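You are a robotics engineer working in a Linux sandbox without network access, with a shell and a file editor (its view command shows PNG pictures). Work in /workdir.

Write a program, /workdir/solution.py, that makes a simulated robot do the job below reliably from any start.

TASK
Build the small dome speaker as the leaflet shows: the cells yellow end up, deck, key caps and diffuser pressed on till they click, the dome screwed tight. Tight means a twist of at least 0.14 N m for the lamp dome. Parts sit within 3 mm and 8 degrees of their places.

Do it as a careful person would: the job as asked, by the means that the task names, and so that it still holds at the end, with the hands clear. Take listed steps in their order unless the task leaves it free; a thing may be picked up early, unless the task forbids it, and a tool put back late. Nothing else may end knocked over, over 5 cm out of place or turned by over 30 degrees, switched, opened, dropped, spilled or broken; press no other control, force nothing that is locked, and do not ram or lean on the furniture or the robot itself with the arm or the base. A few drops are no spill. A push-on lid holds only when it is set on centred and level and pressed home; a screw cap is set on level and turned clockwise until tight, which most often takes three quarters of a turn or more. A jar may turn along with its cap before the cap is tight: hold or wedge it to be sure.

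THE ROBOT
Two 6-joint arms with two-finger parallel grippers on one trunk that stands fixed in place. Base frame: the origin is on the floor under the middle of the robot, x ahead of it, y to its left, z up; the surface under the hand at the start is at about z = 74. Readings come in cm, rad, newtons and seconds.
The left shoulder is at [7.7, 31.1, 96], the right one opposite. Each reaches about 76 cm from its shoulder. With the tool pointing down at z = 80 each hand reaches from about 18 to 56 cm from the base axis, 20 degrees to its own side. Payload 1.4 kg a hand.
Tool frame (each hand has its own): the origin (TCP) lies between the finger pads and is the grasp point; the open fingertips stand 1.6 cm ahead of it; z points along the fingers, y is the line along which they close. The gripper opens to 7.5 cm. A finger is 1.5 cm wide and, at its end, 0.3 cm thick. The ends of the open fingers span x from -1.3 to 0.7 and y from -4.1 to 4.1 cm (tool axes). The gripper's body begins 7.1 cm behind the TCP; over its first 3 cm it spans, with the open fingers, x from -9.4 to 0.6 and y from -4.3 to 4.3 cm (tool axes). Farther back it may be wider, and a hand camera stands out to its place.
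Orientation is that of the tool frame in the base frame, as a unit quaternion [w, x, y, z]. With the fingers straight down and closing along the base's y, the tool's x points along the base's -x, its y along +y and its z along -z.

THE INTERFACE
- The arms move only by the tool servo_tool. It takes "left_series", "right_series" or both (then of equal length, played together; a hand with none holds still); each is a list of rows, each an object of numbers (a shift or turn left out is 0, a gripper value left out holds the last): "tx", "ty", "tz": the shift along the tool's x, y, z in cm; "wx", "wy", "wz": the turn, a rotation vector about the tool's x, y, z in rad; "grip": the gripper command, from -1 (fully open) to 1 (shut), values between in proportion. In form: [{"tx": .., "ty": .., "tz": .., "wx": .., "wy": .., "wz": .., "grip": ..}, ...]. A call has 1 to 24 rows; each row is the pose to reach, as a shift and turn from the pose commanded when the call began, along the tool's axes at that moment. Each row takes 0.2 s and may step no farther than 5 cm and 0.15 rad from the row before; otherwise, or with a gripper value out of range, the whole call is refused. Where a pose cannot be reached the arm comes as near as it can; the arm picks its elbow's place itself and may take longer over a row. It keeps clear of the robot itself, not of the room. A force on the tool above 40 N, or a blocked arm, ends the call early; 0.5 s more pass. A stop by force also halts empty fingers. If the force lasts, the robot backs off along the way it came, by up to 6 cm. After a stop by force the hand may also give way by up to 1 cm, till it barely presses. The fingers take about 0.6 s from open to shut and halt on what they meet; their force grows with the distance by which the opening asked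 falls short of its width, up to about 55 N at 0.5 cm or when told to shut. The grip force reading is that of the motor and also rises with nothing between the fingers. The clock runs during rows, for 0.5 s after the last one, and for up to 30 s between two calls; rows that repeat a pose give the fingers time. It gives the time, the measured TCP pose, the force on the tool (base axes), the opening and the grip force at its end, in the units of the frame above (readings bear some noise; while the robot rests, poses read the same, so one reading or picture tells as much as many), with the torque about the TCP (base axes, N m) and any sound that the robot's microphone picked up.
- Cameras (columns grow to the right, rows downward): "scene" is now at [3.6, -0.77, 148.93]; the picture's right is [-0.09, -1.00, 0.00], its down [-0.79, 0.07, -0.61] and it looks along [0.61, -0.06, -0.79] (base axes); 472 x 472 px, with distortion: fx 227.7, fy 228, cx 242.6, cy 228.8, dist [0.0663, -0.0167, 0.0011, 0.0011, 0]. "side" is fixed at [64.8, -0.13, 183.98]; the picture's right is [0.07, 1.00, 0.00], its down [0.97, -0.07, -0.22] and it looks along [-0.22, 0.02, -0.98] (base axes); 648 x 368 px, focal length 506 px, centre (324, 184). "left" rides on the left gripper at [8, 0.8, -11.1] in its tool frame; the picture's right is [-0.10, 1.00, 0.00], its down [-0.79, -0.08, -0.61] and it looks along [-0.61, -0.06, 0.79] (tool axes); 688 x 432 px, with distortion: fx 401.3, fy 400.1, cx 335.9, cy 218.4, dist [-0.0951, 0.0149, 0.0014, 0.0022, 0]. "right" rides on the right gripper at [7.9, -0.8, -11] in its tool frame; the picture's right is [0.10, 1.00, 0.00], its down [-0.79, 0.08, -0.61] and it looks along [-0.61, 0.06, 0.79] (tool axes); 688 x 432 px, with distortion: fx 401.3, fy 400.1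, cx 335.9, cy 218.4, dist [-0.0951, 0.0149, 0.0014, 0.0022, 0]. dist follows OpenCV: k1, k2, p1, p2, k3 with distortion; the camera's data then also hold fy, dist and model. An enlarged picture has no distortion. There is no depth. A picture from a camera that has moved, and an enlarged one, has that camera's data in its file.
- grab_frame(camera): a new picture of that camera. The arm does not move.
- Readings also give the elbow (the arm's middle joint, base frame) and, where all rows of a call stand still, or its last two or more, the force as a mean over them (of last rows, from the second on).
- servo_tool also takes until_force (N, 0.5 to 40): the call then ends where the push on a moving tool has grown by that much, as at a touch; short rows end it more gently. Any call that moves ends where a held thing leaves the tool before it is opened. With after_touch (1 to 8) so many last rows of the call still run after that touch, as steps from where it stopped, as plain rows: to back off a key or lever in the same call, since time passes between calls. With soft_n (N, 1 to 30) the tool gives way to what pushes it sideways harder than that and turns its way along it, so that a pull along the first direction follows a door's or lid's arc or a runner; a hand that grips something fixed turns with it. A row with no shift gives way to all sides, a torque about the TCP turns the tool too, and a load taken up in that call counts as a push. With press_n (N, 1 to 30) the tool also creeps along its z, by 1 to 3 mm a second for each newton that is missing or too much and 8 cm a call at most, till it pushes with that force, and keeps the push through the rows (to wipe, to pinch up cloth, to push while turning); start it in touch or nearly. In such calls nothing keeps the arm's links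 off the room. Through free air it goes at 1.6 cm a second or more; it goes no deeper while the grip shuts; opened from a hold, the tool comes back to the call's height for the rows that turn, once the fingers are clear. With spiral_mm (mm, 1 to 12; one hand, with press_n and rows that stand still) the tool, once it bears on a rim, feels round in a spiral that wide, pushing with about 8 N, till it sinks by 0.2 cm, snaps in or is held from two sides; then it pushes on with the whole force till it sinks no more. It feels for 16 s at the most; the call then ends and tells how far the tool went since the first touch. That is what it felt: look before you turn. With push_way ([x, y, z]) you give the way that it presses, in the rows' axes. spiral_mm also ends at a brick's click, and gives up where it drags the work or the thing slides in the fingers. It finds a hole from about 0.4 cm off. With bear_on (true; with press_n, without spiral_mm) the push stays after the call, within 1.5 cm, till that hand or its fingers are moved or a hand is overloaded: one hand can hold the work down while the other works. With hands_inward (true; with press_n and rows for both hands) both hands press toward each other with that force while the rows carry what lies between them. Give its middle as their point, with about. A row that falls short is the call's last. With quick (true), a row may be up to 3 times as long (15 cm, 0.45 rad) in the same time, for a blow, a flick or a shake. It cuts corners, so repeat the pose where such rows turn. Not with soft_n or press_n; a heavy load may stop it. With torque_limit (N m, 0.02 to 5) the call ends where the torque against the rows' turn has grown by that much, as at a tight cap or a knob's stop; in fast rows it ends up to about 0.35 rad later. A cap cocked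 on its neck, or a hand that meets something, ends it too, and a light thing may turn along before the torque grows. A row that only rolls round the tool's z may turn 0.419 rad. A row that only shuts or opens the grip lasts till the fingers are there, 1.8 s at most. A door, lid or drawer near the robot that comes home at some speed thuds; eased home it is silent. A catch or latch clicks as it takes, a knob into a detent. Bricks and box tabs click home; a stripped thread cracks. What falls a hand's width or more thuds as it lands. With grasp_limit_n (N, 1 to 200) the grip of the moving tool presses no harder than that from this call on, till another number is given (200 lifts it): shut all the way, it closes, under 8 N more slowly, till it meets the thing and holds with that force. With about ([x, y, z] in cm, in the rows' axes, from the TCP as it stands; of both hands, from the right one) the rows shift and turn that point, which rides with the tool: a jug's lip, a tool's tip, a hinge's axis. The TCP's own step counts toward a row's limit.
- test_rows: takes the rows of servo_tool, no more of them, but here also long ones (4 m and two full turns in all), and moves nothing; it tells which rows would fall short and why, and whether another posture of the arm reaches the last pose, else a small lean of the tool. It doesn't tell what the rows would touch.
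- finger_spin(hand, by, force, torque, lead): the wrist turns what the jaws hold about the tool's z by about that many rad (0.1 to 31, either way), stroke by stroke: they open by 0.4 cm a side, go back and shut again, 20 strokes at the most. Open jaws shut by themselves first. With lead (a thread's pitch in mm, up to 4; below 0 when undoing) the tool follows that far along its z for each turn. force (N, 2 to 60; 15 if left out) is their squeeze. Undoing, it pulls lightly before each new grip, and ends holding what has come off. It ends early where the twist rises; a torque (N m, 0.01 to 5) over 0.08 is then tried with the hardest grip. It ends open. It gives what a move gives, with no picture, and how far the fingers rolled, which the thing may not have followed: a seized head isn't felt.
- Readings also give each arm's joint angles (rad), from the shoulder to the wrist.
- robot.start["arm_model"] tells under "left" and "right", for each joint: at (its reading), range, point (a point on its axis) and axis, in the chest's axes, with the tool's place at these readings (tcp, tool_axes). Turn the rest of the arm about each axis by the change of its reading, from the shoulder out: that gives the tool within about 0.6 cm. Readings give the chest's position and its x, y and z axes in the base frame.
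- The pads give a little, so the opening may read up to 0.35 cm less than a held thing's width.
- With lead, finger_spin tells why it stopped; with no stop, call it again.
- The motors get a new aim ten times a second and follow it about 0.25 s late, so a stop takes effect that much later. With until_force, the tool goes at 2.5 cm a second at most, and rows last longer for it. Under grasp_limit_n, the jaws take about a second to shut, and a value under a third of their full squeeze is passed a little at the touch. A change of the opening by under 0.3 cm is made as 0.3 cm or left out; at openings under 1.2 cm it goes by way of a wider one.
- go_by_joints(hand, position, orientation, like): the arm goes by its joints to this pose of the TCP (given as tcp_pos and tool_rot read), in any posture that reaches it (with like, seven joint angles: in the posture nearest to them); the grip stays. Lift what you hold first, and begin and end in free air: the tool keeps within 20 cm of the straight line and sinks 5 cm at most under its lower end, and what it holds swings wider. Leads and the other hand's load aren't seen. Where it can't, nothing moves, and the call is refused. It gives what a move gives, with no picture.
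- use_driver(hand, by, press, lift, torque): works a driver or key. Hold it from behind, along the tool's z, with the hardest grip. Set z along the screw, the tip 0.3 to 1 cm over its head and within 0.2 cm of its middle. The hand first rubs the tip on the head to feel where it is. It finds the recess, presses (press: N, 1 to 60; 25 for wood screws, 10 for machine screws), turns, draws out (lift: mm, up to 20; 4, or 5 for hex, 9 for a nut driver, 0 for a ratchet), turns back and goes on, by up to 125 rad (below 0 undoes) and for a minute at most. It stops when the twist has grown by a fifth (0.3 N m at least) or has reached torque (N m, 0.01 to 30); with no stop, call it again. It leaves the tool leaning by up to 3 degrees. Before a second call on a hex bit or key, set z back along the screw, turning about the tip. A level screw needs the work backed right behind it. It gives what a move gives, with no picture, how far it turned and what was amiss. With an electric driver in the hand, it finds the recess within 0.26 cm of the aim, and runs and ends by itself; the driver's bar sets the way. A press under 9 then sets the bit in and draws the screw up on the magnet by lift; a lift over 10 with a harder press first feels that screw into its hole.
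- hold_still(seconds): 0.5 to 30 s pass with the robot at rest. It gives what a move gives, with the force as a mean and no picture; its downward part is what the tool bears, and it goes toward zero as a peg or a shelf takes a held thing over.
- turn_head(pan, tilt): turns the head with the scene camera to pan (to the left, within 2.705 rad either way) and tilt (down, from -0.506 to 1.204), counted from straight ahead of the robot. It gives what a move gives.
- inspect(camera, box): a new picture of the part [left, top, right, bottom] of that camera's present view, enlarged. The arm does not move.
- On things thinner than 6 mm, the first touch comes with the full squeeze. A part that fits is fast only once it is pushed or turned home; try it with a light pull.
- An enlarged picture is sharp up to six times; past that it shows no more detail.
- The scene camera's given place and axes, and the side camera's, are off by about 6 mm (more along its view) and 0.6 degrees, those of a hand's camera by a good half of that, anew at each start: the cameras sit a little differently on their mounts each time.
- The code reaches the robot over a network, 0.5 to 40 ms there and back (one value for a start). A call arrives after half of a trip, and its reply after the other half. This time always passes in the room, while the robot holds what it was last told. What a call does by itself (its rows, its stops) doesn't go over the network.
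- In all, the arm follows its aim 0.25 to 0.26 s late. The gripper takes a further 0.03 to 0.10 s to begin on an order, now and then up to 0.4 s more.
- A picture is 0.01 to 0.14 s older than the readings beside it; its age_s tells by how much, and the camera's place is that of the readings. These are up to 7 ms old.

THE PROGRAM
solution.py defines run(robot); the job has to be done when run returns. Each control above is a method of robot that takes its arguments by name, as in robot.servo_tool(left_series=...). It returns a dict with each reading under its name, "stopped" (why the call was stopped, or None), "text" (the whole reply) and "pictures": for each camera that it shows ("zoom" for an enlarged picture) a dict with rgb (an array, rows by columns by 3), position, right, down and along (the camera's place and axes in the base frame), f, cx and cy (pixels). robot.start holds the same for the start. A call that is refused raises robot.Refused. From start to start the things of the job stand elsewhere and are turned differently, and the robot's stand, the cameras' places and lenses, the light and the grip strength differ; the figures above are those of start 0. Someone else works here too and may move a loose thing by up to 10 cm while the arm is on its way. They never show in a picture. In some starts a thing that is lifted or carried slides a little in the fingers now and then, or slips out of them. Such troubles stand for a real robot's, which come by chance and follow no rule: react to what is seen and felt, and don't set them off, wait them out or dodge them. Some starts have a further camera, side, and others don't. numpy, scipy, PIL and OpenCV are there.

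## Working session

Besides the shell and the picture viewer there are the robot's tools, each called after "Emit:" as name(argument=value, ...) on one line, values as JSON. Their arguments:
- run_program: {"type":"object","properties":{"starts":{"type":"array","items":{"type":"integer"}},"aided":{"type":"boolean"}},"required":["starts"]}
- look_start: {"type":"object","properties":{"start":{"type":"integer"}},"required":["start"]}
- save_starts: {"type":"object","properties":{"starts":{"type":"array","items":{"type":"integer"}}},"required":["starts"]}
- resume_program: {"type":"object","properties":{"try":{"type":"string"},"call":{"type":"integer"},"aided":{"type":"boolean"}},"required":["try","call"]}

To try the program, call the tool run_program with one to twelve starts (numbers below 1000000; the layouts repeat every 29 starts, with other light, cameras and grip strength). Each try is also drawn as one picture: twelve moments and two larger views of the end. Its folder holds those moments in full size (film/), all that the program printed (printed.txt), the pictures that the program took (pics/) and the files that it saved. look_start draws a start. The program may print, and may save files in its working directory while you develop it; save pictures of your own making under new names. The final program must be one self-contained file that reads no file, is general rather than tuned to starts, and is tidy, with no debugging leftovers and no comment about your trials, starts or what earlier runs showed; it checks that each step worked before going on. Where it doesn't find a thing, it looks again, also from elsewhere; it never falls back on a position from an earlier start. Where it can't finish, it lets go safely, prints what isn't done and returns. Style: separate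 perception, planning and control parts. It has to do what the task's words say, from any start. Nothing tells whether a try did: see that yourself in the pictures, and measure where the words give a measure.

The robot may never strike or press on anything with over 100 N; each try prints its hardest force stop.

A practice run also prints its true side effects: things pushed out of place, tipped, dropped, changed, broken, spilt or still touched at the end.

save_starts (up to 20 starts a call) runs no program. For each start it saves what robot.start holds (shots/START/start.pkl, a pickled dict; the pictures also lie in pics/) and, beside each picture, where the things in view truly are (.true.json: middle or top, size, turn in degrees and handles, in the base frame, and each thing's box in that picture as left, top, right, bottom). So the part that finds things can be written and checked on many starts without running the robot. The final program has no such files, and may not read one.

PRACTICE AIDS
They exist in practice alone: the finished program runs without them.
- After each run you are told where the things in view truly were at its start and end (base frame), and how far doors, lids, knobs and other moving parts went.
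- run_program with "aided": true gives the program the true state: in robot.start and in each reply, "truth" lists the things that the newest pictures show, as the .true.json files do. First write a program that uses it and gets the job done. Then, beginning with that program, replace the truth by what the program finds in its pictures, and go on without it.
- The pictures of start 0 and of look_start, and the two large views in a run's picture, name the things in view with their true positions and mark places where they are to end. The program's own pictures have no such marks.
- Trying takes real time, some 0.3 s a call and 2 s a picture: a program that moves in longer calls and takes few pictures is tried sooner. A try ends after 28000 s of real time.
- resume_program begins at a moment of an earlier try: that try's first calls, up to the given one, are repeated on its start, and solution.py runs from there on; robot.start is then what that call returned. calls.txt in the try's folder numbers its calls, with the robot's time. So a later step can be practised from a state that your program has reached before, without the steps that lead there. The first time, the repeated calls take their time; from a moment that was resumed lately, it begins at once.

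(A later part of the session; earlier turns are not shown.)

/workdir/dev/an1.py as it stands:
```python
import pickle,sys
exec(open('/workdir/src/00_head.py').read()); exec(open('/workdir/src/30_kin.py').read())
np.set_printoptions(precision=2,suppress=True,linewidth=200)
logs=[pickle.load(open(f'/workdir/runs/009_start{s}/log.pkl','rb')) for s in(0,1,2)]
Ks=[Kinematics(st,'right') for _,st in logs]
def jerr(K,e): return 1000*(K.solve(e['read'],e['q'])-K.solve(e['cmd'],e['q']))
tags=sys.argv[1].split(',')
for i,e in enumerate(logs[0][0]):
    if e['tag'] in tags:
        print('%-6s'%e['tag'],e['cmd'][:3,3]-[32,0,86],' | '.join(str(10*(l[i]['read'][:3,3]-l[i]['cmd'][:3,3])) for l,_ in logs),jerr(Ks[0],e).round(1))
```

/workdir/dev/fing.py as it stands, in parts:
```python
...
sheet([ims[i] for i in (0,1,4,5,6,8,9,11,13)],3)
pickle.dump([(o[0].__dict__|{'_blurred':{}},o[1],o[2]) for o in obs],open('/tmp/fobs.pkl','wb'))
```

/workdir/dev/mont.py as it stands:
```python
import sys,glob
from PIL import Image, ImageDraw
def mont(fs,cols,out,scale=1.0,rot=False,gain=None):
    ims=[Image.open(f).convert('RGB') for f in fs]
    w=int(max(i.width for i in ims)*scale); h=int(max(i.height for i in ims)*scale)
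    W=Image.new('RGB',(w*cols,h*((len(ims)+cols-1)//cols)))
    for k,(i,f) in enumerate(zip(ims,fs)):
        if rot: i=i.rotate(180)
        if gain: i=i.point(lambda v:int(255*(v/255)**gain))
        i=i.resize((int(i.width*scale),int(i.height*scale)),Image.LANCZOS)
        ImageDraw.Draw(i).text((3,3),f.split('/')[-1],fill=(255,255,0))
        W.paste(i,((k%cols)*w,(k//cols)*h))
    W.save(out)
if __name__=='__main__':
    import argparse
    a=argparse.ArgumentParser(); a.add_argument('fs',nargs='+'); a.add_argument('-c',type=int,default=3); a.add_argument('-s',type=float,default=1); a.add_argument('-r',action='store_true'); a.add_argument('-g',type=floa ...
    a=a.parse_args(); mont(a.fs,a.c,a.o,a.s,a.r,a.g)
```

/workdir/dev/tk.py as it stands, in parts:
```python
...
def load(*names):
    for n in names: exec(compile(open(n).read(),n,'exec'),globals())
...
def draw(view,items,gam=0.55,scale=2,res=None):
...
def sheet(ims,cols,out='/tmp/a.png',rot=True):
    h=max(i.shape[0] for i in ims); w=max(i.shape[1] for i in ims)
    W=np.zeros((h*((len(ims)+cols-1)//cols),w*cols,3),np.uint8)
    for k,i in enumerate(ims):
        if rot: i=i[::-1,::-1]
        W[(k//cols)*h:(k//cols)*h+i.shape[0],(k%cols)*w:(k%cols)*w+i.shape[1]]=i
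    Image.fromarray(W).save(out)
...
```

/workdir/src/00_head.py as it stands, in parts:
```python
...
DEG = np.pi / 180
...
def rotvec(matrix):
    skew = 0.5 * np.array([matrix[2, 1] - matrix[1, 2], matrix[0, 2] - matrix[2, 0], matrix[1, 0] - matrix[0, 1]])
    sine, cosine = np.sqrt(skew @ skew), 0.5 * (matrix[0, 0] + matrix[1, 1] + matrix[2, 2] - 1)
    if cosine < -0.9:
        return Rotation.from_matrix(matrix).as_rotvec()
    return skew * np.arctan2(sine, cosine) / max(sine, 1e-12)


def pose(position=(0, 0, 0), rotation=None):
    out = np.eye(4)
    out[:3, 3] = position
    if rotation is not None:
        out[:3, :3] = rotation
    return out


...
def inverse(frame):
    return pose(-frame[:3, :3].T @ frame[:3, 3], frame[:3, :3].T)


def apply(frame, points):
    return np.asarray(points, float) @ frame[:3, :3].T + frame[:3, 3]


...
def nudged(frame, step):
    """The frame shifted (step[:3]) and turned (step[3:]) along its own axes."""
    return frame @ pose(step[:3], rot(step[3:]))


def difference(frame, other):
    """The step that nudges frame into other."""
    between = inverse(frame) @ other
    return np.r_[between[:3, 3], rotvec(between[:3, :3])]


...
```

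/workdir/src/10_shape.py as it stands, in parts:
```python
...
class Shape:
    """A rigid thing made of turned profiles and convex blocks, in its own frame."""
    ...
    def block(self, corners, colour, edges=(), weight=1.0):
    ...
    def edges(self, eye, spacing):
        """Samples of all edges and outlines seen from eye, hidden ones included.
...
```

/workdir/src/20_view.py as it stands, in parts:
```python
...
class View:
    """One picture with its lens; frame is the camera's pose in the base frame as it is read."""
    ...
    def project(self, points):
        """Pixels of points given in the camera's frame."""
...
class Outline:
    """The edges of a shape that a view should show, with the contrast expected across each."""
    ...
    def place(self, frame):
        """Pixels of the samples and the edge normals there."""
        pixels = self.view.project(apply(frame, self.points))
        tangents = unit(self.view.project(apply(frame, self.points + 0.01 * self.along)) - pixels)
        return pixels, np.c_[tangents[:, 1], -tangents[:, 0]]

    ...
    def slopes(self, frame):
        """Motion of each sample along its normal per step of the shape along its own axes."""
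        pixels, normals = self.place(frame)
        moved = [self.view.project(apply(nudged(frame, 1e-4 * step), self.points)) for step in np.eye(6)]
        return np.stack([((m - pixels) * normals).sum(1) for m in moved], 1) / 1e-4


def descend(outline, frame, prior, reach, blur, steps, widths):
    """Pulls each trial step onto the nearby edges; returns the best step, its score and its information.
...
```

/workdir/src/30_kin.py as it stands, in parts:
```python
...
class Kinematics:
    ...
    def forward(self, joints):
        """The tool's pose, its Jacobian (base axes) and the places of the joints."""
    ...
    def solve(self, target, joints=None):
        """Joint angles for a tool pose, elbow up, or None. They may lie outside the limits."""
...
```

```bash
cd /workdir; python3 - <<'E'
import sys; sys.argv=['','x']
exec(open('/workdir/dev/an1.py').read())
for (l,_),K in list(zip(logs,Ks))[:1]:
  i0=[i for i,e in enumerate(l) if e['tag']=='pre'][0]
  for e in l[i0:]:
    print('%-7s'%e['tag'],'%.1f'%e['clock'],e['cmd'][:3,3]-[32,0,74],e['read'][:3,3]-[32,0,74],rotvec(e['read'][:3,:3]@e['cmd'][:3,:3].T)/DEG,e['f'],e['t'],e['stopped'])
  for t in('until','press20'): print([e['text'] for e in l if e['tag']==t][0][:900])
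E
```

```text
pre     226.5 [0. 0. 5.] [ 0.02 -0.04  5.4 ] [-0.05  0.1   0.05] [-1.1, 1.1, -0.5] [0.01, 0.04, -0.04] None
push0   227.4 [0.   0.   3.75] [0.04 0.02 4.11] [-0.05  0.1   0.05] [-0.2, 0.7, 0.5] [0.0, -0.02, -0.01] None
push0   228.3 [0.  0.  3.5] [ 0.   -0.03  3.78] [-0.1   0.21  0.05] [-0.8, 0.0, 0.6] [-0.04, 0.02, 0.03] None
push0   229.2 [0.   0.   3.25] [0.   0.01 3.6 ] [0.1  0.05 0.05] [0.3, 0.1, 0.3] [-0.03, 0.01, 0.0] None
push0   230.2 [0. 0. 3.] [-0.01  0.05  3.31] [-0.05  0.1   0.05] [-0.3, 0.0, 0.1] [-0.02, -0.01, 0.04] None
push0   231.1 [0.   0.   2.75] [0.02 0.07 3.06] [0.1  0.05 0.05] [-0.4, 0.9, 0.7] [-0.01, -0.01, 0.0] None
push0   232.0 [0.  0.  2.5] [0.05 0.08 2.86] [0.1  0.05 0.05] [0.4, 0.3, 0.0] [-0.03, 0.0, 0.01] None
push0   232.9 [0.   0.   2.25] [0.04 0.07 2.54] [-0.05  0.1   0.05] [0.6, 0.7, 0.6] [-0.03, 0.04, 0.01] None
push0   233.8 [0. 0. 2.] [0.06 0.1  2.35] [0.1  0.05 0.05] [0.7, 0.0, 1.6] [0.01, 0.03, 0.03] None
push0   234.7 [0.   0.   1.75] [0.02 0.06 2.05] [0.1  0.05 0.05] [-0.7, 0.3, 0.1] [-0.05, 0.01, 0.02] None
push0   235.7 [0.  0.  1.5] [0.04 0.05 1.8 ] [0.1  0.05 0.05] [1.3, 1.5, 0.0] [-0.04, 0.02, 0.01] None
push0   236.6 [0.   0.   1.25] [0.06 0.06 1.68] [0.1  0.05 0.05] [0.6, 0.5, 1.9] [0.03, -0.03, 0.03] None
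push0   237.5 [0. 0. 1.] [0.08 0.07 1.66] [0.1  0.05 0.05] [0.6, 0.6, 3.6] [-0.01, -0.03, -0.01] None
push0   238.4 [0.   0.   0.75] [0.08 0.08 1.64] [0.1  0.05 0.05] [-0.4, -0.1, 4.3] [0.0, 0.01, -0.01] None
push0   239.3 [0.  0.  0.5] [0.11 0.07 1.62] [0.1  0.05 0.05] [-0.6, 0.5, 4.7] [0.02, 0.01, 0.01] None
push0   240.2 [0.   0.   0.25] [0.11 0.08 1.61] [0.1  0.05 0.05] [-0.9, 0.2, 5.4] [0.0, -0.05, 0.06] None
push0   241.2 [0. 0. 0.] [0.11 0.07 1.58] [0.1  0.05 0.05] [-1.1, -1.7, 6.5] [0.03, -0.08, 0.03] None
push0   242.1 [ 0.    0.   -0.25] [0.07 0.11 1.59] [0.1  0.05 0.05] [-0.8, -0.7, 7.1] [0.05, -0.03, 0.02] None
push0   243.0 [ 0.   0.  -0.5] [0.08 0.11 1.55] [0.1  0.05 0.05] [-1.4, -1.5, 8.4] [0.03, -0.02, 0.02] None
push0   243.9 [ 0.    0.   -0.75] [0.06 0.13 1.54] [0.1  0.05 0.05] [-1.5, -1.1, 9.6] [0.02, -0.02, 0.0] None
push0   244.8 [ 0.  0. -1.] [0.09 0.09 1.51] [ 0.1   0.05 -0.05] [-2.5, -2.3, 11.3] [0.04, -0.03, 0.04] None
push0   245.8 [ 0.    0.   -1.25] [0.08 0.11 1.51] [ 0.1   0.05 -0.05] [-2.5, -2.2, 11.1] [0.05, -0.06, 0.03] None
push0   246.7 [ 0.   0.  -1.5] [0.06 0.1  1.48] [ 0.1   0.05 -0.05] [-2.4, -2.7, 12.7] [0.06, -0.04, 0.02] None
push0   247.6 [ 0.    0.   -1.75] [0.05 0.1  1.46] [ 0.1   0.05 -0.05] [-1.9, -2.5, 13.7] [0.05, -0.04, 0.03] None
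push0   248.5 [ 0.  0. -2.] [0.05 0.1  1.45] [ 0.1   0.05 -0.05] [-3.7, -2.8, 14.6] [0.03, -0.08, -0.01] None
push0   249.4 [ 0.    0.   -2.25] [0.05 0.1  1.43] [ 0.1   0.05 -0.05] [-3.2, -4.0, 15.1] [0.02, -0.03, 0.0] None
push0   250.3 [ 0.   0.  -2.5] [0.07 0.11 1.4 ] [-0.05  0.1   0.05] [-2.7, -3.1, 16.7] [0.02, -0.05, 0.0] None
push0   251.2 [ 0.    0.   -2.75] [0.07 0.11 1.39] [-0.1   0.21  0.05] [-2.8, -3.6, 16.5] [0.06, -0.05, -0.01] None
push0   252.2 [ 0.  0. -3.] [0.07 0.12 1.37] [-0.15  0.31 -0.05] [-4.0, -2.0, 17.4] [0.03, -0.07, 0.01] None
push0   253.1 [ 0.    0.   -3.25] [0.07 0.14 1.36] [-0.35  0.47  0.05] [-2.0, -2.5, 19.7] [0.05, -0.01, 0.01] None
push0   254.0 [ 0.   0.  -3.5] [0.06 0.13 1.32] [-0.5   0.53  0.05] [-3.3, -2.7, 20.2] [0.03, -0.05, 0.02] None
push0   254.9 [ 0.    0.   -3.75] [0.06 0.12 1.3 ] [-0.5   0.53  0.05] [-2.8, -2.7, 21.9] [0.04, -0.05, 0.02] None
push0   255.8 [ 0.  0. -4.] [0.06 0.13 1.29] [-0.7   0.69  0.05] [-2.5, -2.9, 21.9] [0.02, -0.05, 0.04] None
push0   256.8 [ 0.    0.   -4.25] [0.07 0.13 1.27] [-0.75  0.79  0.05] [-2.1, -2.3, 22.9] [0.03, -0.02, 0.0] None
push0   257.7 [ 0.   0.  -4.5] [0.06 0.14 1.25] [-0.75  0.79  0.05] [-1.8, -1.1, 23.5] [-0.02, 0.0, 0.04] None
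push0   258.6 [ 0.    0.   -4.75] [0.04 0.16 1.23] [-0.75  0.79  0.05] [-1.4, -1.2, 25.6] [0.01, -0.02, 0.01] None
push0   259.5 [ 0.  0. -5.] [0.05 0.15 1.21] [-0.75  0.79  0.05] [-3.4, -3.1, 26.5] [0.03, -0.07, 0.01] None
push0   260.4 [ 0.    0.   -5.25] [0.08 0.14 1.2 ] [-0.9   0.84  0.05] [-3.8, -3.7, 26.8] [0.08, -0.05, 0.04] None
push0   261.3 [ 0.   0.  -5.5] [0.07 0.15 1.19] [-0.95  0.95 -0.05] [-3.6, -3.3, 28.4] [0.03, -0.05, 0.0] None
push0   262.3 [ 0.    0.   -5.75] [0.06 0.16 1.17] [-1.1   1.    0.05] [-3.9, -2.0, 29.2] [0.01, -0.03, 0.01] None
back    263.8 [0. 0. 5.] [-0.2  -0.08  4.55] [-0.7   0.69  0.05] [0.1, 0.7, -0.9] [0.0, -0.02, 0.01] None
joints  265.2 [0. 0. 5.] [-0.1  -0.07  4.73] [-0.35  0.47  0.05] [1.4, 1.3, -0.2] [0.0, 0.06, 0.02] None
until   267.2 [ 0.  0. -1.] [-0.06 -0.01  2.27] [0.06 0.15 0.05] [0.4, 0.9, -0.9] [0.02, -0.01, 0.0] stopped in row 8 (right hand): the force on the tool changed by as much as was asked; the commanded pose now lies on the row's line, as far along as the tool got
after   268.6 [-0.06 -0.01  2.27] [-0.11 -0.02  2.24] [-0.15  0.06  0.  ] [1.5, 1.2, 0.2] [-0.02, 0.0, -0.03] None
press10 271.1 [-0.06 -0.01  2.27] [0.09 0.21 1.54] [ 0.5  -0.53 -0.  ] [-2.4, -1.7, 8.8] [0.05, -0.03, -0.02] None
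after   272.2 [-0.06 -0.01  2.27] [0.09 0.21 1.54] [ 0.39 -0.57 -0.  ] [-2.0, -2.1, 7.3] [0.06, -0.08, 0.0] None
press20 274.7 [-0.06 -0.01  2.27] [0.07 0.21 1.39] [ 0.15 -0.31 -0.  ] [-2.6, -2.2, 18.2] [0.08, -0.05, 0.01] None
after   275.8 [-0.06 -0.01  2.27] [0.07 0.21 1.39] [ 0.15 -0.31 -0.  ] [-2.7, -2.8, 18.5] [0.04, -0.01, 0.01] None
press30 278.4 [-0.06 -0.01  2.27] [0.06 0.26 1.21] [-0.66  0.33  0.  ] [-3.5, -3.6, 28.3] [0.07, -0.05, -0.03] None
after   279.5 [-0.06 -0.01  2.27] [0.06 0.26 1.21] [-0.66  0.33  0.  ] [-3.1, -2.8, 27.1] [0.05, -0.04, -0.02] None
back    280.8 [-0.06 -0.01  6.27] [0.07 0.24 1.5 ] [-0.06 -0.15 -0.  ] [0.5, 1.1, 13.3] [-0.02, 0.01, 0.0] None
pre     282.1 [0. 0. 5.] [ 0.01 -0.04  2.02] [-0.2  -0.12 -0.19] [1.4, 2.0, 0.4] [-0.08, 0.0, -0.02] None
push12  283.0 [0.   0.   3.75] [-0.01 -0.03  1.9 ] [-0.14 -0.22 -0.3 ] [0.6, 1.8, 7.1] [-0.07, 0.04, 0.0] None
push12  283.9 [0.  0.  3.5] [-0.01 -0.04  1.89] [-0.1  -0.07 -0.18] [-0.5, 0.4, 7.4] [-0.1, 0.04, -0.01] None
push12  284.9 [0.   0.   3.25] [-0.01 -0.04  1.87] [-0.1  -0.07 -0.18] [0.4, -0.4, 9.1] [-0.11, 0.05, -0.02] None
push12  285.8 [0. 0. 3.] [-0.01 -0.04  1.85] [-0.1  -0.07 -0.18] [-0.2, -0.6, 10.2] [-0.1, 0.11, -0.02] None
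push12  286.7 [0.   0.   2.75] [-0.02 -0.05  1.83] [-0.1  -0.07 -0.18] [-1.2, 0.3, 10.5] [-0.09, 0.05, -0.05] None
push12  287.6 [0.  0.  2.5] [-0.06 -0.02  1.82] [-0.15  0.03 -0.18] [-1.3, -1.6, 11.7] [-0.1, 0.08, 0.01] None
push12  288.5 [0.   0.   2.25] [-0.05 -0.03  1.79] [-0.1  -0.07 -0.18] [-0.5, -0.8, 14.0] [-0.16, 0.1, 0.01] None
push12  289.4 [0. 0. 2.] [-0.04 -0.05  1.78] [-0.15  0.03 -0.18] [-1.8, -1.6, 14.4] [-0.15, 0.07, 0.02] None
push12  290.4 [0.   0.   1.75] [-0.04 -0.06  1.76] [-0.15  0.03 -0.18] [-2.1, -1.6, 15.2] [-0.16, 0.1, -0.03] None
push12  291.3 [0.  0.  1.5] [-0.04 -0.06  1.74] [-0.15  0.03 -0.18] [-2.8, -3.2, 17.0] [-0.14, 0.11, -0.01] None
push12  292.2 [0.   0.   1.25] [-0.04 -0.07  1.71] [-0.15  0.03 -0.18] [-3.9, -3.0, 19.1] [-0.16, 0.08, -0.06] None
push12  293.1 [0. 0. 1.] [-0.03 -0.07  1.71] [-0.25 -0.02 -0.19] [-3.7, -4.3, 18.5] [-0.16, 0.08, 0.0] None
push12  294.0 [0.   0.   0.75] [-0.03 -0.07  1.69] [-0.25 -0.02 -0.19] [-4.5, -4.3, 21.5] [-0.15, 0.1, -0.03] None
push12  294.9 [0.  0.  0.5] [-0.04 -0.06  1.67] [-0.24  0.24 -0.17] [-3.0, -3.9, 22.0] [-0.22, 0.13, 0.0] None
push12  295.9 [0.   0.   0.25] [-0.04 -0.05  1.65] [-0.24  0.24 -0.17] [-4.0, -3.4, 22.8] [-0.2, 0.14, 0.02] None
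push12  296.8 [0. 0. 0.] [-0.04 -0.05  1.63] [-0.24  0.24 -0.17] [-4.7, -4.8, 25.5] [-0.19, 0.15, -0.04] None
push12  297.7 [ 0.    0.   -0.25] [-0.04 -0.04  1.61] [-0.39  0.29 -0.17] [-5.1, -4.9, 26.2] [-0.2, 0.17, 0.01] None
push12  298.6 [ 0.   0.  -0.5] [-0.04 -0.03  1.58] [-0.39  0.29 -0.17] [-5.4, -4.4, 26.7] [-0.23, 0.13, -0.02] None
push12  299.5 [ 0.    0.   -0.75] [-0.03 -0.03  1.56] [-0.45  0.41 -0.21] [-5.5, -5.7, 27.5] [-0.25, 0.16, -0.01] None
push12  300.4 [ 0.  0. -1.] [-0.03 -0.03  1.54] [-0.5   0.51 -0.21] [-5.3, -5.3, 29.8] [-0.23, 0.17, 0.02] None
push12  301.4 [ 0.    0.   -1.25] [-0.03 -0.01  1.51] [-0.65  0.57 -0.21] [-3.7, -5.7, 31.4] [-0.27, 0.13, -0.04] None
push12  302.3 [ 0.   0.  -1.5] [-0.06 -0.01  1.44] [-0.8   0.62 -0.22] [-5.2, -6.4, 31.2] [-0.28, 0.22, 0.01] None
push12  303.2 [ 0.    0.   -1.75] [-0.1  -0.07  1.33] [-0.89  0.83 -0.21] [-5.4, -4.1, 32.6] [-0.27, 0.19, -0.02] None
back    304.5 [0. 0. 5.] [-0.39 -0.37  2.01] [-0.45  0.39 -0.06] [1.7, 1.2, -0.8] [-0.02, -0.03, -0.01] None
joints  306.0 [0. 0. 5.] [-0.09 -0.13  4.66] [-0.45  0.41 -0.21] [-0.7, 0.0, -0.9] [0.01, -0.03, 0.02] None
until   308.3 [ 0.  0. -1.] [0.14 0.23 2.02] [ 0.2  -0.2  -0.02] [0.3, 0.8, 1.4] [-0.03, 0.04, -0.02] stopped in row 9 (right hand): the force on the tool changed by as much as was asked; the commanded pose now lies on the row's line, as far along as the tool got
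after   309.6 [0.14 0.23 2.02] [0.16 0.2  2.02] [ 0.15 -0.06  0.01] [1.1, 0.9, 1.1] [-0.06, 0.05, -0.03] None
press10 312.1 [0.14 0.23 2.02] [0.13 0.2  1.85] [-0.35  0.23 -0.16] [-1.6, -2.9, 10.4] [-0.03, 0.07, 0.0] None
after   313.2 [0.14 0.23 2.02] [0.13 0.2  1.84] [-0.25  0.27 -0.04] [-2.5, -2.9, 10.0] [-0.04, 0.06, -0.04] None
press20 315.7 [0.14 0.23 2.02] [0.15 0.24 1.69] [-1.1   1.02 -0.09] [-3.1, -5.0, 19.9] [-0.14, 0.14, -0.04] None
after   316.9 [0.14 0.23 2.02] [0.15 0.24 1.69] [-1.1   1.02 -0.09] [-3.9, -4.5, 19.8] [-0.16, 0.17, 0.0] None
press30 319.4 [0.14 0.23 2.02] [0.18 0.29 1.49] [-2.17  1.92 -0.03] [-5.0, -5.9, 28.1] [-0.27, 0.19, -0.03] None
after   320.5 [0.14 0.23 2.02] [0.17 0.28 1.5 ] [-2.17  1.92 -0.03] [-5.1, -6.4, 29.4] [-0.18, 0.17, -0.02] None
back    321.8 [0.14 0.23 6.02] [0.16 0.34 1.8 ] [-2.11  1.81  0.01] [1.9, 1.5, 10.5] [-0.18, 0.16, -0.02] None
clock: 267.2
left_tcp_pos: [27.95, 42.08, 98.08]
left_tool_rot: [0.002, -0.149, 0.989, 0.001]
left_ft_force: [-0.1, 0.1, 0.3]
left_torque: [0.02, 0.01, -0.05]
left_finger_gap: 7.5
left_gripper_force: 0.0
left_joint angles: [-0.473, 0.079, 0.0, 1.74, 1.318, 1.571, -0.173]
left_elbow: [9.59, 31.9, 122.31]
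right_tcp_pos: [31.94, -0.01, 76.27]
right_tool_rot: [-0.001, -0.423, 0.906, 0.001]
right_ft_force: [0.4, 0.9, -0.9]
right_torque: [0.02, -0.01, 0.0]
right_finger_gap: 0.0
right_gripper_force: 41.9
right_joint angles: [0.859, 0.876, 0.0, 1.459, 0.81, 1.569, -0.014]
right_elbow: [20.61, -13.1, 112.9]
right joints allow a turn about the tool's z of: [2.094, -2.094]
chest position: [0.01, 0.0, 95.99]
chest axes: [[1.0, 0.0, 0.0], [0.0, 1.0, 0.0], [0.0, 0.0, 1.0]]
head pan, tilt: [-0.094, 0.913]
stopped in row 8 (right hand): the force on the tool changed by as much as was asked; the commande
clock: 274.7
left_tcp_pos: [27.95, 42.08, 98.08]
left_tool_rot: [0.002, -0.149, 0.989, 0.001]
left_ft_force: [-0.6, -0.8, -0.2]
left_mean force: [-0.07, -0.17, 0.0]
left_torque: [0.03, 0.02, 0.0]
left_finger_gap: 7.5
left_gripper_force: 0.1
left_joint angles: [-0.473, 0.079, 0.0, 1.74, 1.319, 1.571, -0.173]
left_elbow: [9.59, 31.9, 122.31]
right_tcp_pos: [32.07, 0.21, 75.39]
right_tool_rot: [0.002, -0.423, 0.906, 0.001]
right_ft_force: [-2.6, -2.2, 18.2]
right_mean force: [-2.44, -2.75, 16.48]
right_torque: [0.08, -0.05, 0.01]
right_finger_gap: 0.0
right_gripper_force: 41.9
right_joint angles: [0.86, 0.897, 0.0, 1.457, 0.784, 1.571, -0.012]
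right_elbow: [20.8, -12.79, 112.49]
right joints allow a turn about the tool's z of: [2.094, -2.094]
chest position: [-0.01, 0.0, 95.99]
chest axes: [[1.0, 0.0, 0.0002], [0.0, 1.0, 0.0], [-0.0002, 0.0, 1.0]]
head pan, tilt: [-0.094, 0.913]
```

```bash
cd /workdir; python3 - <<'E'
import sys; sys.argv=['','x']
exec(open('/workdir/dev/an1.py').read())
for (l,_),K in list(zip(logs,Ks)):
  D=[];T=[]
  for e in l:
    if e['tag']=='push0' or e['tag'].startswith('j') and e['tag']!='joints':
      q=K.solve(e['read'],e['q']); dq=K.solve(e['cmd'],e['q'])-q; J=K.forward(q)[1]
      D.append(dq); T.append(-J.T@np.r_[np.array(e['f'])/100,e['t']])
  D=np.array(D);T=np.array(T)
  print([np.polyfit(D[:,j],T[:,j],1).round(2) for j in range(6)], np.abs(D).max(0))
import pickle
P=[]
for s in range(20):
    st=pickle.load(open(f'shots/{s}/start.pkl','rb')); P.append(np.r_[st['left_tcp_pos'],st['right_tcp_pos'],st['head pan, tilt'],st['pictures']['scene']['position'],st['chest position']])
P=np.array(P); print(P.min(0),P.max(0))
log,start=pickle.load(open('runs/008_start2/log.pkl','rb'))
for e in log[:3]:
    z=e['zoom']; print(difference(pose(e['p'],e['R']),pose(z['position'],np.c_[z['right'],z['down'],z['along']])),z['f'],z['cx'],z['cy'],z['rgb'].shape, [k for k in z if k!='rgb'])
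E
python3 dev/mont.py shots/{0,1,2,3,4,5,6,7,8,9,10,11}/pics/000_scene.png -c 4 -s 0.8 -g 0.7
```

```text
[array([ 5.83, -0.02]), array([69.87,  0.13]), array([62.05, -0.27]), array([12.64,  0.04]), array([2.8, 0. ]), array([1.58, 0.  ])] [0.01 0.14 0.05 0.21 0.01 0.01]
[array([27.8 , -0.01]), array([72.45, -0.  ]), array([67. , -0.2]), array([13.15, -0.03]), array([ 1.34, -0.01]), array([ 1.86, -0.  ])] [0.01 0.14 0.05 0.21 0.01 0.01]
[array([37.87, -0.04]), array([73.97, -0.  ]), array([66.88, -0.4 ]), array([12.33, -0.09]), array([3.62, 0.  ]), array([ 1.33, -0.  ])] [0.   0.14 0.05 0.22 0.01 0.01]
[ 25.81   8.78  96.12  21.64 -50.62  96.31  -0.27   0.77   1.5   -2.12 147.76  -0.02  -0.03  95.98] [ 32.19  46.97 102.31  34.86 -12.41 102.13   0.02   1.15   3.86   0.11 150.61   0.02   0.03  96.02]
[  7.99  -0.73 -11.09  -0.54  -0.49   1.41] 834.9 348.0 457.3 (433, 688, 3) ['position', 'right', 'down', 'along', 'f', 'cx', 'cy', 'age_s']
[  7.98  -0.76 -11.06  -0.54  -0.48   1.42] 663.6 346.7 384.3 (433, 688, 3) ['position', 'right', 'down', 'along', 'f', 'cx', 'cy', 'age_s']
[  7.97  -0.82 -11.08  -0.53  -0.48   1.41] 766.7 345.5 441.0 (433, 688, 3) ['position', 'right', 'down', 'along', 'f', 'cx', 'cy', 'age_s']
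```

View /tmp/a.png

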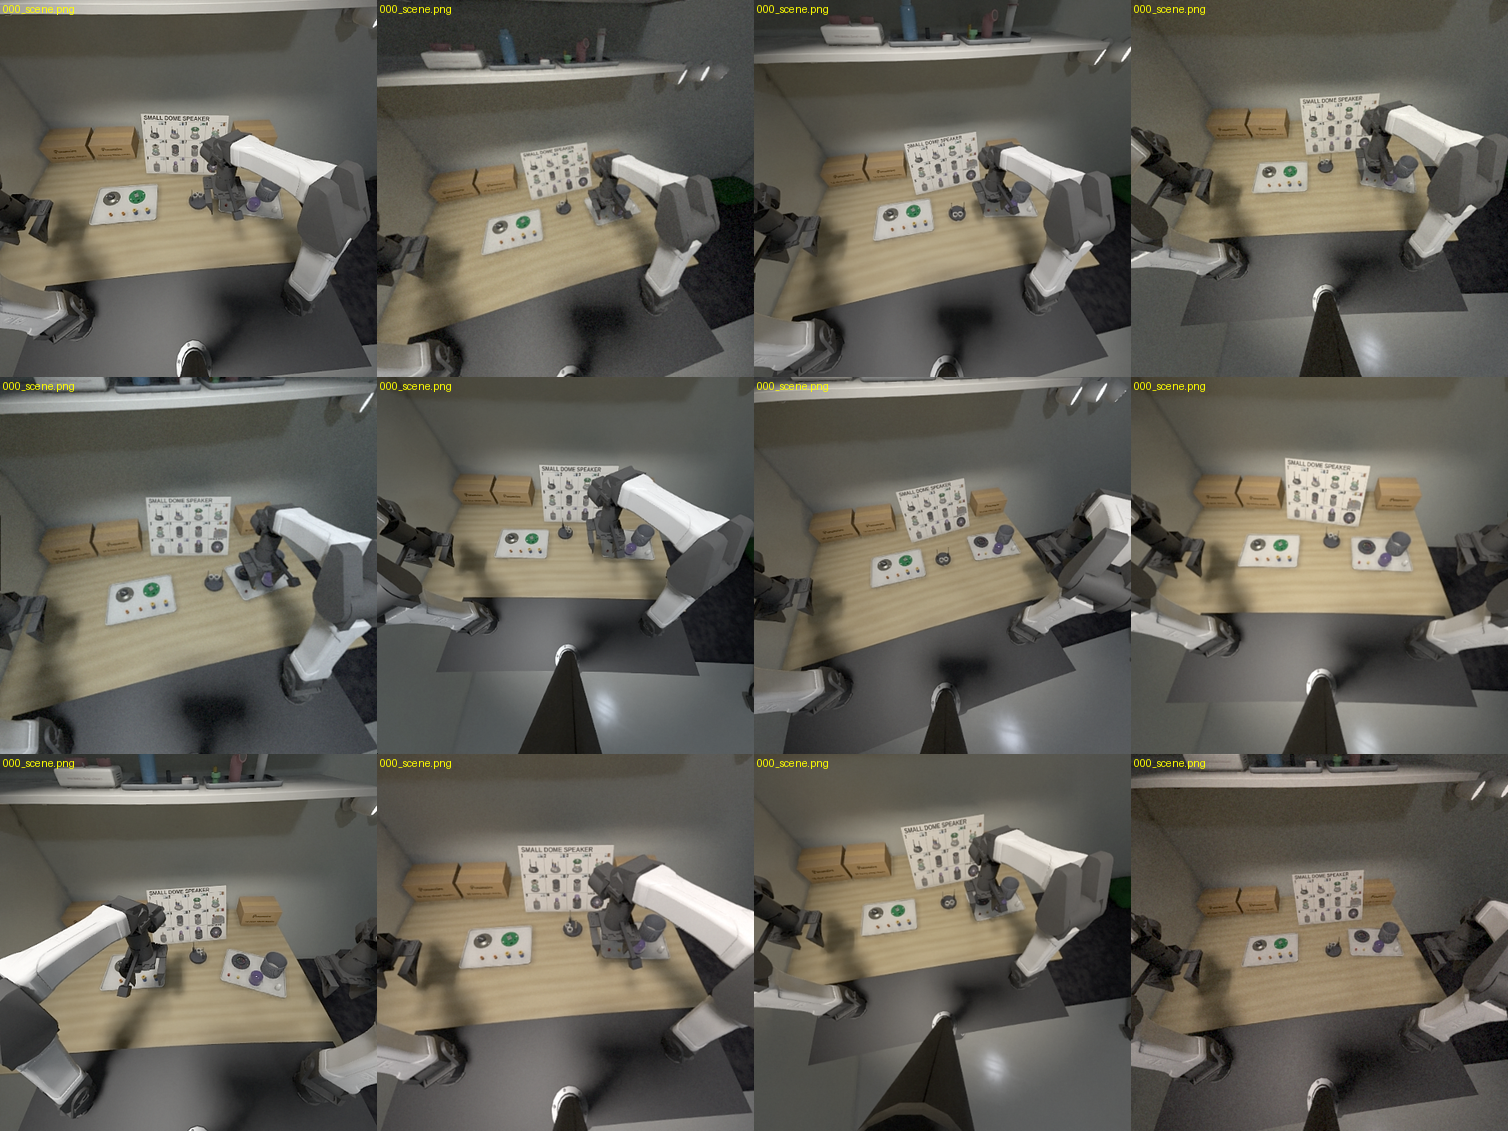

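```bash
cd /workdir; cat dev/dims.py | head -90
```

```text
from tk import *
def foot(d):
    s=Shape().turned([(0,0,'dark'),(d['R'],0,'dark',0.5),(d['R'],d['h1']-d['c0'],'dark'),(d['R']-d['c0'],d['h1'],'dark'),(d['rs'],d['h1'],'dark'),(d['rs'],d['h2']-d['ch'],'dark'),(d['rs']-d['ch2'],d['h2'],'dark'),(0,d['h2'],'dark')])
    for x in(-1,1):
        s.turned([(d['rt'],d['h2'],'dark'),(d['rt'],d['ht'],'dark'),(d['rp'],d['ht'],'steel'),(d['rp'],d['hp']-d['cp'],'any'),(d['rq'],d['hp'],'any'),(0,d['hp'],'any')],(x*d['px'],0))
        s.turned([(d['ro'],d['h2'],'white'),(d['ro'],d['hc'],'white'),(d['ri']+d['cc'],d['hc'],'white'),(d['ri'],d['hc']-d['cd'],'any'),(d['ri'],d['h2'],'dark')],(x*d['ux'],-d['uy']))
    return s
def board(d):
    t=d['t']; s=Shape().turned([(0,0,'green'),(4,0,'green',0.5),(4,t,'green'),(0,t,'green')],drilled=True)
    for x in(-1,1): s.hole((x*d['px'],0),d['rh'],0,t,'green')
    s.box((0,0),(d['cx'],d['cy']),t,d['h'],'steel')
    for k in 'abcd': s.box((d[k+'x'],d[k+'y']) if k!='c' else (d['ex'],d['ey']),(d[k+'w'],d[k+'h']),t,t+d['tc'],'black')
    return s
def driver(d):
    t=d['t']; s=Shape().turned([(0,0,'zinc'),(4,0,'zinc',0.5),(4,t,'zinc'),(d['r1'],t,'any'),(d['r2'],d['h1'],'black'),(d['rm'],d['h1'],'black'),(d['rm'],d['h']-d['c'],'black'),(d['rm']-d['c'],d['h'],'black'),(0,d['h'],'black')],drilled=True)
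    for x in(-1,1): s.hole((x*d['px'],0),d['rh'],0,t,'zinc')
    return s
def cell(d):
    r=d['r'];return Shape().turned([(0,0,'blue'),(r,0,'blue'),(r,d['hb'],'yellow'),(r,d['h'],'yellow'),(d['rn'],d['h'],'any'),(d['rn'],d['hn'],'any'),(0,d['hn'],'any')])
def spacer(d):
    r=d['r'];h=d['h'];return Shape().turned([(d['ri'],0,'orange'),(r,0,'orange'),(r,h,'orange'),(d['ri']+d['c'],h,'orange'),(d['ri'],h-d['c2'],'orange'),(d['ri'],0,'orange',0)])
def cap(d):
    r=d['r'];h=d['h'];return Shape().turned([(0,0,'red'),(r,0,'red'),(r,h-d['c'],'red'),(r-d['c2'],h,'red'),(0,h,'red')])
def diffuser(d):
    r=d['r'];h=d['h'];return Shape().turned([(0,0,'white'),(r,0,'white'),(r,d['h1'],'white',0.3),(d['r1'],h,'white'),(0,h,'white')])
def grille(d):
    r=d['r'];h=d['h'];return Shape().turned([(d['ri'],0,'slate'),(r,0,'slate'),(r,h,'slate'),(d['ri'],h,'slate'),(d['ri'],0,'slate',0)])
def deck(d):
    t=d['t']; s=Shape().turned([(0,0,'dark'),(d['rl'],0,'dark',0.3),(d['rl'],d['t0'],'dark',0),(4.7,d['t0'],'dark'),(4.7,t,'dark'),(d['rn'],t,'dark'),(d['rn'],d['h']-d['c'],'dark'),(d['rn']-d['c'],d['h'],'dark'),(d['ri'],d['h'],'dark'),(d['ri'],t,'dark'),(d['rq'],t,'dark'),(d['rq'],d['hq']-d['cq'],'dark'),(d['rq']-d['cq'],d['hq'],'dark'),(0,d['hq'],'dark')],drilled=True)
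    for x,c in((-1,'red'),(1,'yellow')):
        s.hole((x*d['px'],0),d['rh'],0,t,'dark')
        s.turned([(d['rs'],t,c),(d['rs'],d['hs']-d['cs'],c),(d['rs']-d['cs'],d['hs'],c),(0,d['hs'],c)],(x*d['sx'],-d['sy']))
    for k,c in enumerate(['red','orange','yellow','lime','cyan','blue','purple','pink']):
        s.box((d['rL']*np.cos(k*np.pi/4),d['rL']*np.sin(k*np.pi/4)),(d['wl'],d['wl']),t,t+d['hl'],c)
    return s
def dome(d):
    r=d['r'];h=d['h'];R=d['R']
    pr=[(0,0,'purple'),(r,0,'purple'),(r,d['hk'],'purple',0.3),(R,d['hk'],'purple',0)]+[(R*np.cos(a),h-d['b']+d['b']*np.sin(a),'purple',0) for a in np.linspace(0,np.pi/2,14)]
    return Shape().turned(pr)
M={'speaker foot':(foot,dict(R=4.68,c0=0.06,h1=.65,rs=4.35,h2=1.45,ch=.22,ch2=.18,rt=.57,ht=5.1,rp=.29,hp=10.12,cp=.15,rq=.15,px=3.2,ro=1.28,hc=2.85,ri=.91,cc=.11,cd=.11,ux=1.35,uy=2.0)),
 'circuit board':(board,dict(t=.2,px=3.2,rh=.35,cx=.9,cy=.9,h=1.5,tc=.1,ax=0,ay=-2.4,aw=.6,ah=.5,bx=-2.1,by=-1.5,bw=.35,bh=.25,ex=2.0,ey=-1.6,cw=.25,ch=.45,dx=0,dy=2.4,dw=.45,dh=.3)),
 'speaker driver':(driver,dict(t=.3,r1=2.5,r2=1.6,h1=1.0,rm=1.7,h=2.0,c=.1,px=3.2,rh=.35)),
 'battery cell':(cell,dict(r=.88,hb=2.7,h=3.4,rn=.33,hn=3.5)),
 'spacer sleeve':(spacer,dict(r=.65,h=1.6,ri=.33,c=.1,c2=.1)),
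 'power key cap':(cap,dict(r=.6,h=1.1,c=.1,c2=.1)),
 'light diffuser':(diffuser,dict(r=1.1,h=3.8,h1=2.6,r1=.6)),
 'grille sleeve':(grille,dict(r=4.7,h=9,ri=4.4)),
 'lamp deck':(deck,dict(t=.9,t0=.4,rl=4.3,rn=2.35,h=2.1,c=.08,ri=2.0,rq=.28,hq=1.8,cq=.08,px=3.2,rh=.35,rs=.2,hs=1.5,cs=.06,sx=2.0,sy=3.1,rL=1.6,wl=.18,hl=.08)),
 'lamp dome':(dome,dict(r=2.75,h=6.4,R=2.7,hk=1.2,b=2.7))}
def joint(name,obs,fix=(),sched=((8,1.5),(8,1.5),(8,1.5),(5,1.5),(5,1.5),(4,1.),(3,1.),(3,1.),(2,1.),(2,1.),(2,1.)),sd=0.1):
    fn,d0=M[name]; d=dict(d0); keys=[k for k in d if k not in fix]; n=len(obs); K=len(keys)
    frs=[f for v,f in obs]; f0=list(frs)
    for it,(reach,blur) in enumerate(sched):
        sh=fn(d); N=6*n+K; H=np.zeros((N,N)); b=np.zeros(N)
        for i,(v,_) in enumerate(obs):
            fr=frs[i]; o=Outline(v,sh,fr,spacing=5); off,tr=o.matches(fr,reach,blur); J=np.zeros((o.count,N)); J[:,6*i:6*i+6]=o.slopes(fr)
            if it>=0:
                px,nn=o.place(fr); eye=inverse(fr)[:3,3]; sp=5*max(fr[2,3],5)/v.focal[0]
                base=sh.edges(eye,sp); 
                from scipy.spatial import cKDTree
                idx=cKDTree(np.c_[base[0],base[4]]).query(np.c_[o.points,o.numbers])[1]
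                for k,key in enumerate(keys):
                    for eps in(1e-5,-1e-5):
                        e=fn({**d,key:d[key]+eps}).edges(eye,sp)
                        if len(e[0])==len(base[0]): break
                    else: continue
                    J[:,6*n+k]=((v.project(apply(fr,e[0][idx]))-px)*nn).sum(1)/eps
            w=o.weights*tr/(1+(off/(0.3*reach))**2)**2
            H+=J.T@(J*w[:,None]); b+=J.T@(w*off)
            W=1/np.array([2,2,2,.05,.05,.05])**2; sl=slice(6*i,6*i+6); H[sl,sl]+=np.diag(W); b[sl]+=W*difference(fr,f0[i])
        for k,key in enumerate(keys): H[6*n+k,6*n+k]+=1/sd**2; b[6*n+k]+=(d0[key]-d[key])/sd**2
        x=np.linalg.solve(H,b)
        frs=[nudged(frs[i],x[6*i:6*i+6]) for i in range(n)]
        for k,key in enumerate(keys): d[key]+=x[6*n+k]
    s=np.sqrt(np.diag(np.linalg.inv(H)))[6*n:]
    print(name,' '.join('%s=%.3f(%.3f)'%(k,d[k],e) for k,e in zip(keys,s)))
    return fn(d),frs
if __name__=='__main__':
    log=pickle.load(open('../runs/006_start0/log.pkl','rb'))+pickle.load(open('../runs/007_start0/log.pkl','rb'))
    name=sys.argv[1]; obs=[]; Ts=[]
    for k,e in enumerate(log):
        if e['name']!=name or k==10: continue
        v=View(e['zoom']); t=[t for t in e['truth'] if t['name']==name]
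        cands=[inverse(v.frame)@tpose(x) for x in t]; j=np.argmin([np.linalg.norm(v.project(c[:3,3])-[344,216]) for c in cands])
        fr=shift_search(v,M[name][0](M[name][1]),cands[j],R=150); fr,sc=multistart(v,M[name][0](M[name][1]),fr); print(sc); obs.append((v,fr)); Ts.append(tpose(t[j]))
    sh,frs=joint(name,obs,fix=sys.argv[2:])
    for (v,_),fr,T in zip(obs,frs,Ts):
        W=v.frame@fr; print(W[:3,3]-T[:3,3],rotvec(W[:3,:3]@T[:3,:3].T)/DEG)
    sheet([draw(v,[(Outline(v,sh,fr),fr)],scale=1.4) for (v,_),fr in zip(obs,frs)],2)
```

```bash
cd /workdir/dev; cat > fing2.py <<'E'
from tk import *
from scipy.spatial import cKDTree
def finger(d,gap):
    s=Shape()
    L=[(d['z0'],d['a0'],d['b0'],d['i0'],d['o0'],d['o0']),(d['z1'],d['a1'],d['b1'],d['i1'],d['o1'],d['p1']),(d['z2'],d['a2'],d['b2'],d['i2'],d['o2'],d['p2'])]
    for sg in(-1,1):
        for k in range(2):
            c=[]
            for z,a,b,i,o,p in L[k:k+2]:
                c+=[(b,sg*(gap/2+i),z),(b,sg*(gap/2+o),z),(a,sg*(gap/2+p),z),(a,sg*(gap/2+i),z)]
            s.block(c,'finger',[(j,j+4) for j in range(4)]+([(j,(j+1)%4) for j in range(4)] if k==0 else []))
    return s
d0=dict(z0=1.6,a0=-.45,b0=.6,i0=0,o0=.2,z1=-.7,a1=-2.6,b1=.65,i1=0.02,o1=.75,p1=0.7,z2=-4.0,a2=-5.7,b2=.65,i2=0.25,o2=2.3,p2=2.0)
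obs=[]
for dd,fr,g in pickle.load(open('/tmp/fobs.pkl','rb')):
    v=View.__new__(View); v.__dict__=dd; own=fr[2,3]<15
    obs.append([v,fr,g,fr.copy(),1/np.array([2,2,2,.05,.05,.05])**2])
print([round(o[1][2,3],1) for o in obs])
obs=[o for o in obs if o[1][2,3]>15]; ns=len(obs)
for s in range(20):
    st=pickle.load(open(f'../shots/{s}/start.pkl','rb'))
    for side in('left','right'):
        q=st[side+'_tool_rot']; T=pose(st[side+'_tcp_pos'],Rotation.from_quat([*q[1:],q[0]]).as_matrix()); v=View(st['pictures'][side]); f0=inverse(v.frame)@T
        W=1/np.array([.2,.2,.2,.006,.006,.006])**2; sh=finger(d0,7.5); fr=f0; rng=np.random.default_rng(0)
        for reach,blur,n,widths in((20,1.5,100,(5,4,3,3,2,2,1.5)),(6,1.,1,(2,1.5,1,1))):
            o=Outline(v,sh,fr); stp=rng.normal(size=(n,6))/np.sqrt(W); stp[0]=0
            step,sc,inf=descend(o,fr,(difference(fr,f0),np.diag(W)),reach,blur,stp,widths); fr=nudged(fr,step)
        obs.append([v,fr,7.5,f0,W])
d=dict(d0); keys=[k for k in d if k not in('z2',)]; n=len(obs); K=len(keys)
for reach,blur in((8,1.5),(8,1.5),(6,1.5),(5,1.2),(5,1.2),(4,1.),(3,1.),(3,1.),(2,1.),(2,1.)):
    N=6*n+K; H=np.zeros((N,N)); b=np.zeros(N)
    for i,(v,fr,g,f0,W) in enumerate(obs):
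        sh=finger(d,g); o=Outline(v,sh,fr,spacing=5); off,tr=o.matches(fr,reach,blur); J=np.zeros((o.count,N)); J[:,6*i:6*i+6]=o.slopes(fr)
        px,nn=o.place(fr); eye=inverse(fr)[:3,3]; sp=5*max(fr[2,3],5)/v.focal[0]; base=sh.edges(eye,sp)
        idx=cKDTree(np.c_[base[0],base[4]]).query(np.c_[o.points,o.numbers])[1]
        for k,key in enumerate(keys):
            for eps in(1e-4,-1e-4):
                e=finger({**d,key:d[key]+eps},g).edges(eye,sp)
                if len(e[0])==len(base[0]): break
            else: continue
            J[:,6*n+k]=((v.project(apply(fr,e[0][idx]))-px)*nn).sum(1)/eps
        w=o.weights*tr/(1+(off/(0.3*reach))**2)**2*(o.points[:,2]>-2.8)*(0.3 if i>=ns else 1)
        H+=J.T@(J*w[:,None]); b+=J.T@(w*off); sl=slice(6*i,6*i+6); H[sl,sl]+=np.diag(W); b[sl]+=W*difference(fr,f0)
    for k,key in enumerate(keys): H[6*n+k,6*n+k]+=1/0.1**2; b[6*n+k]+=(d0[key]-d[key])/0.1**2
    x=np.linalg.solve(H,b)
    for i in range(n): obs[i][1]=nudged(obs[i][1],x[6*i:6*i+6])
    for k,key in enumerate(keys): d[key]+=x[6*n+k]
s=np.sqrt(np.diag(np.linalg.inv(H)))[6*n:]
print(' '.join('%s=%.3f(%.3f)'%(k,d[k],e) for k,e in zip(keys,s)))
D=np.array([difference(o[3],o[1]) for o in obs[ns:]]); D[:,3:]/=DEG; print(D.mean(0),D.std(0)); print(D[:8])
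ims=[draw(o[0],[(Outline(o[0],finger(d,o[2]),o[1]),o[1])],scale=1.0) for o in obs[:2]+obs[4:6]+obs[8:10]+obs[ns:ns+3]]
sheet(ims,3)
E
time python3 fing2.py
```

```text
[np.float64(37.1), np.float64(35.8), np.float64(37.1), np.float64(35.9), np.float64(36.1), np.float64(37.7), np.float64(38.7), np.float64(39.0), np.float64(38.9), np.float64(38.2), np.float64(14.9), np.float64(13.3), np.float64(13.7), np.float64(14.1)]
z0=1.528(0.032) a0=-0.513(0.028) b0=0.578(0.026) i0=-0.037(0.005) o0=0.272(0.006) z1=-1.014(0.036) a1=-2.843(0.034) b1=0.570(0.026) i1=0.053(0.005) o1=0.724(0.009) p1=0.744(0.009) a2=-5.604(0.042) b2=0.556(0.029) i2=0.265(0.008) o2=1.954(0.020) p2=2.009(0.026)
[-0.042  0.033 -0.061  0.018 -0.    -0.01 ] [0.27  0.202 0.306 0.115 0.047 0.092]
[[-0.123 -0.338  0.368  0.061  0.003 -0.04 ]
 [-0.466  0.218  0.622  0.065  0.059 -0.027]
 [-0.199 -0.119 -0.2   -0.017  0.009  0.069]
 [-0.087  0.206 -0.056 -0.17   0.037  0.113]
 [-0.157  0.351 -0.066  0.132 -0.045 -0.103]
 [-0.178  0.323 -0.498 -0.022 -0.049 -0.047]
 [-0.135  0.077  0.073 -0.173  0.04   0.131]
 [-0.265  0.133 -0.03  -0.104  0.063  0.065]]
real	0m18.451s
user	0m32.899s
sys	0m0.661s
```

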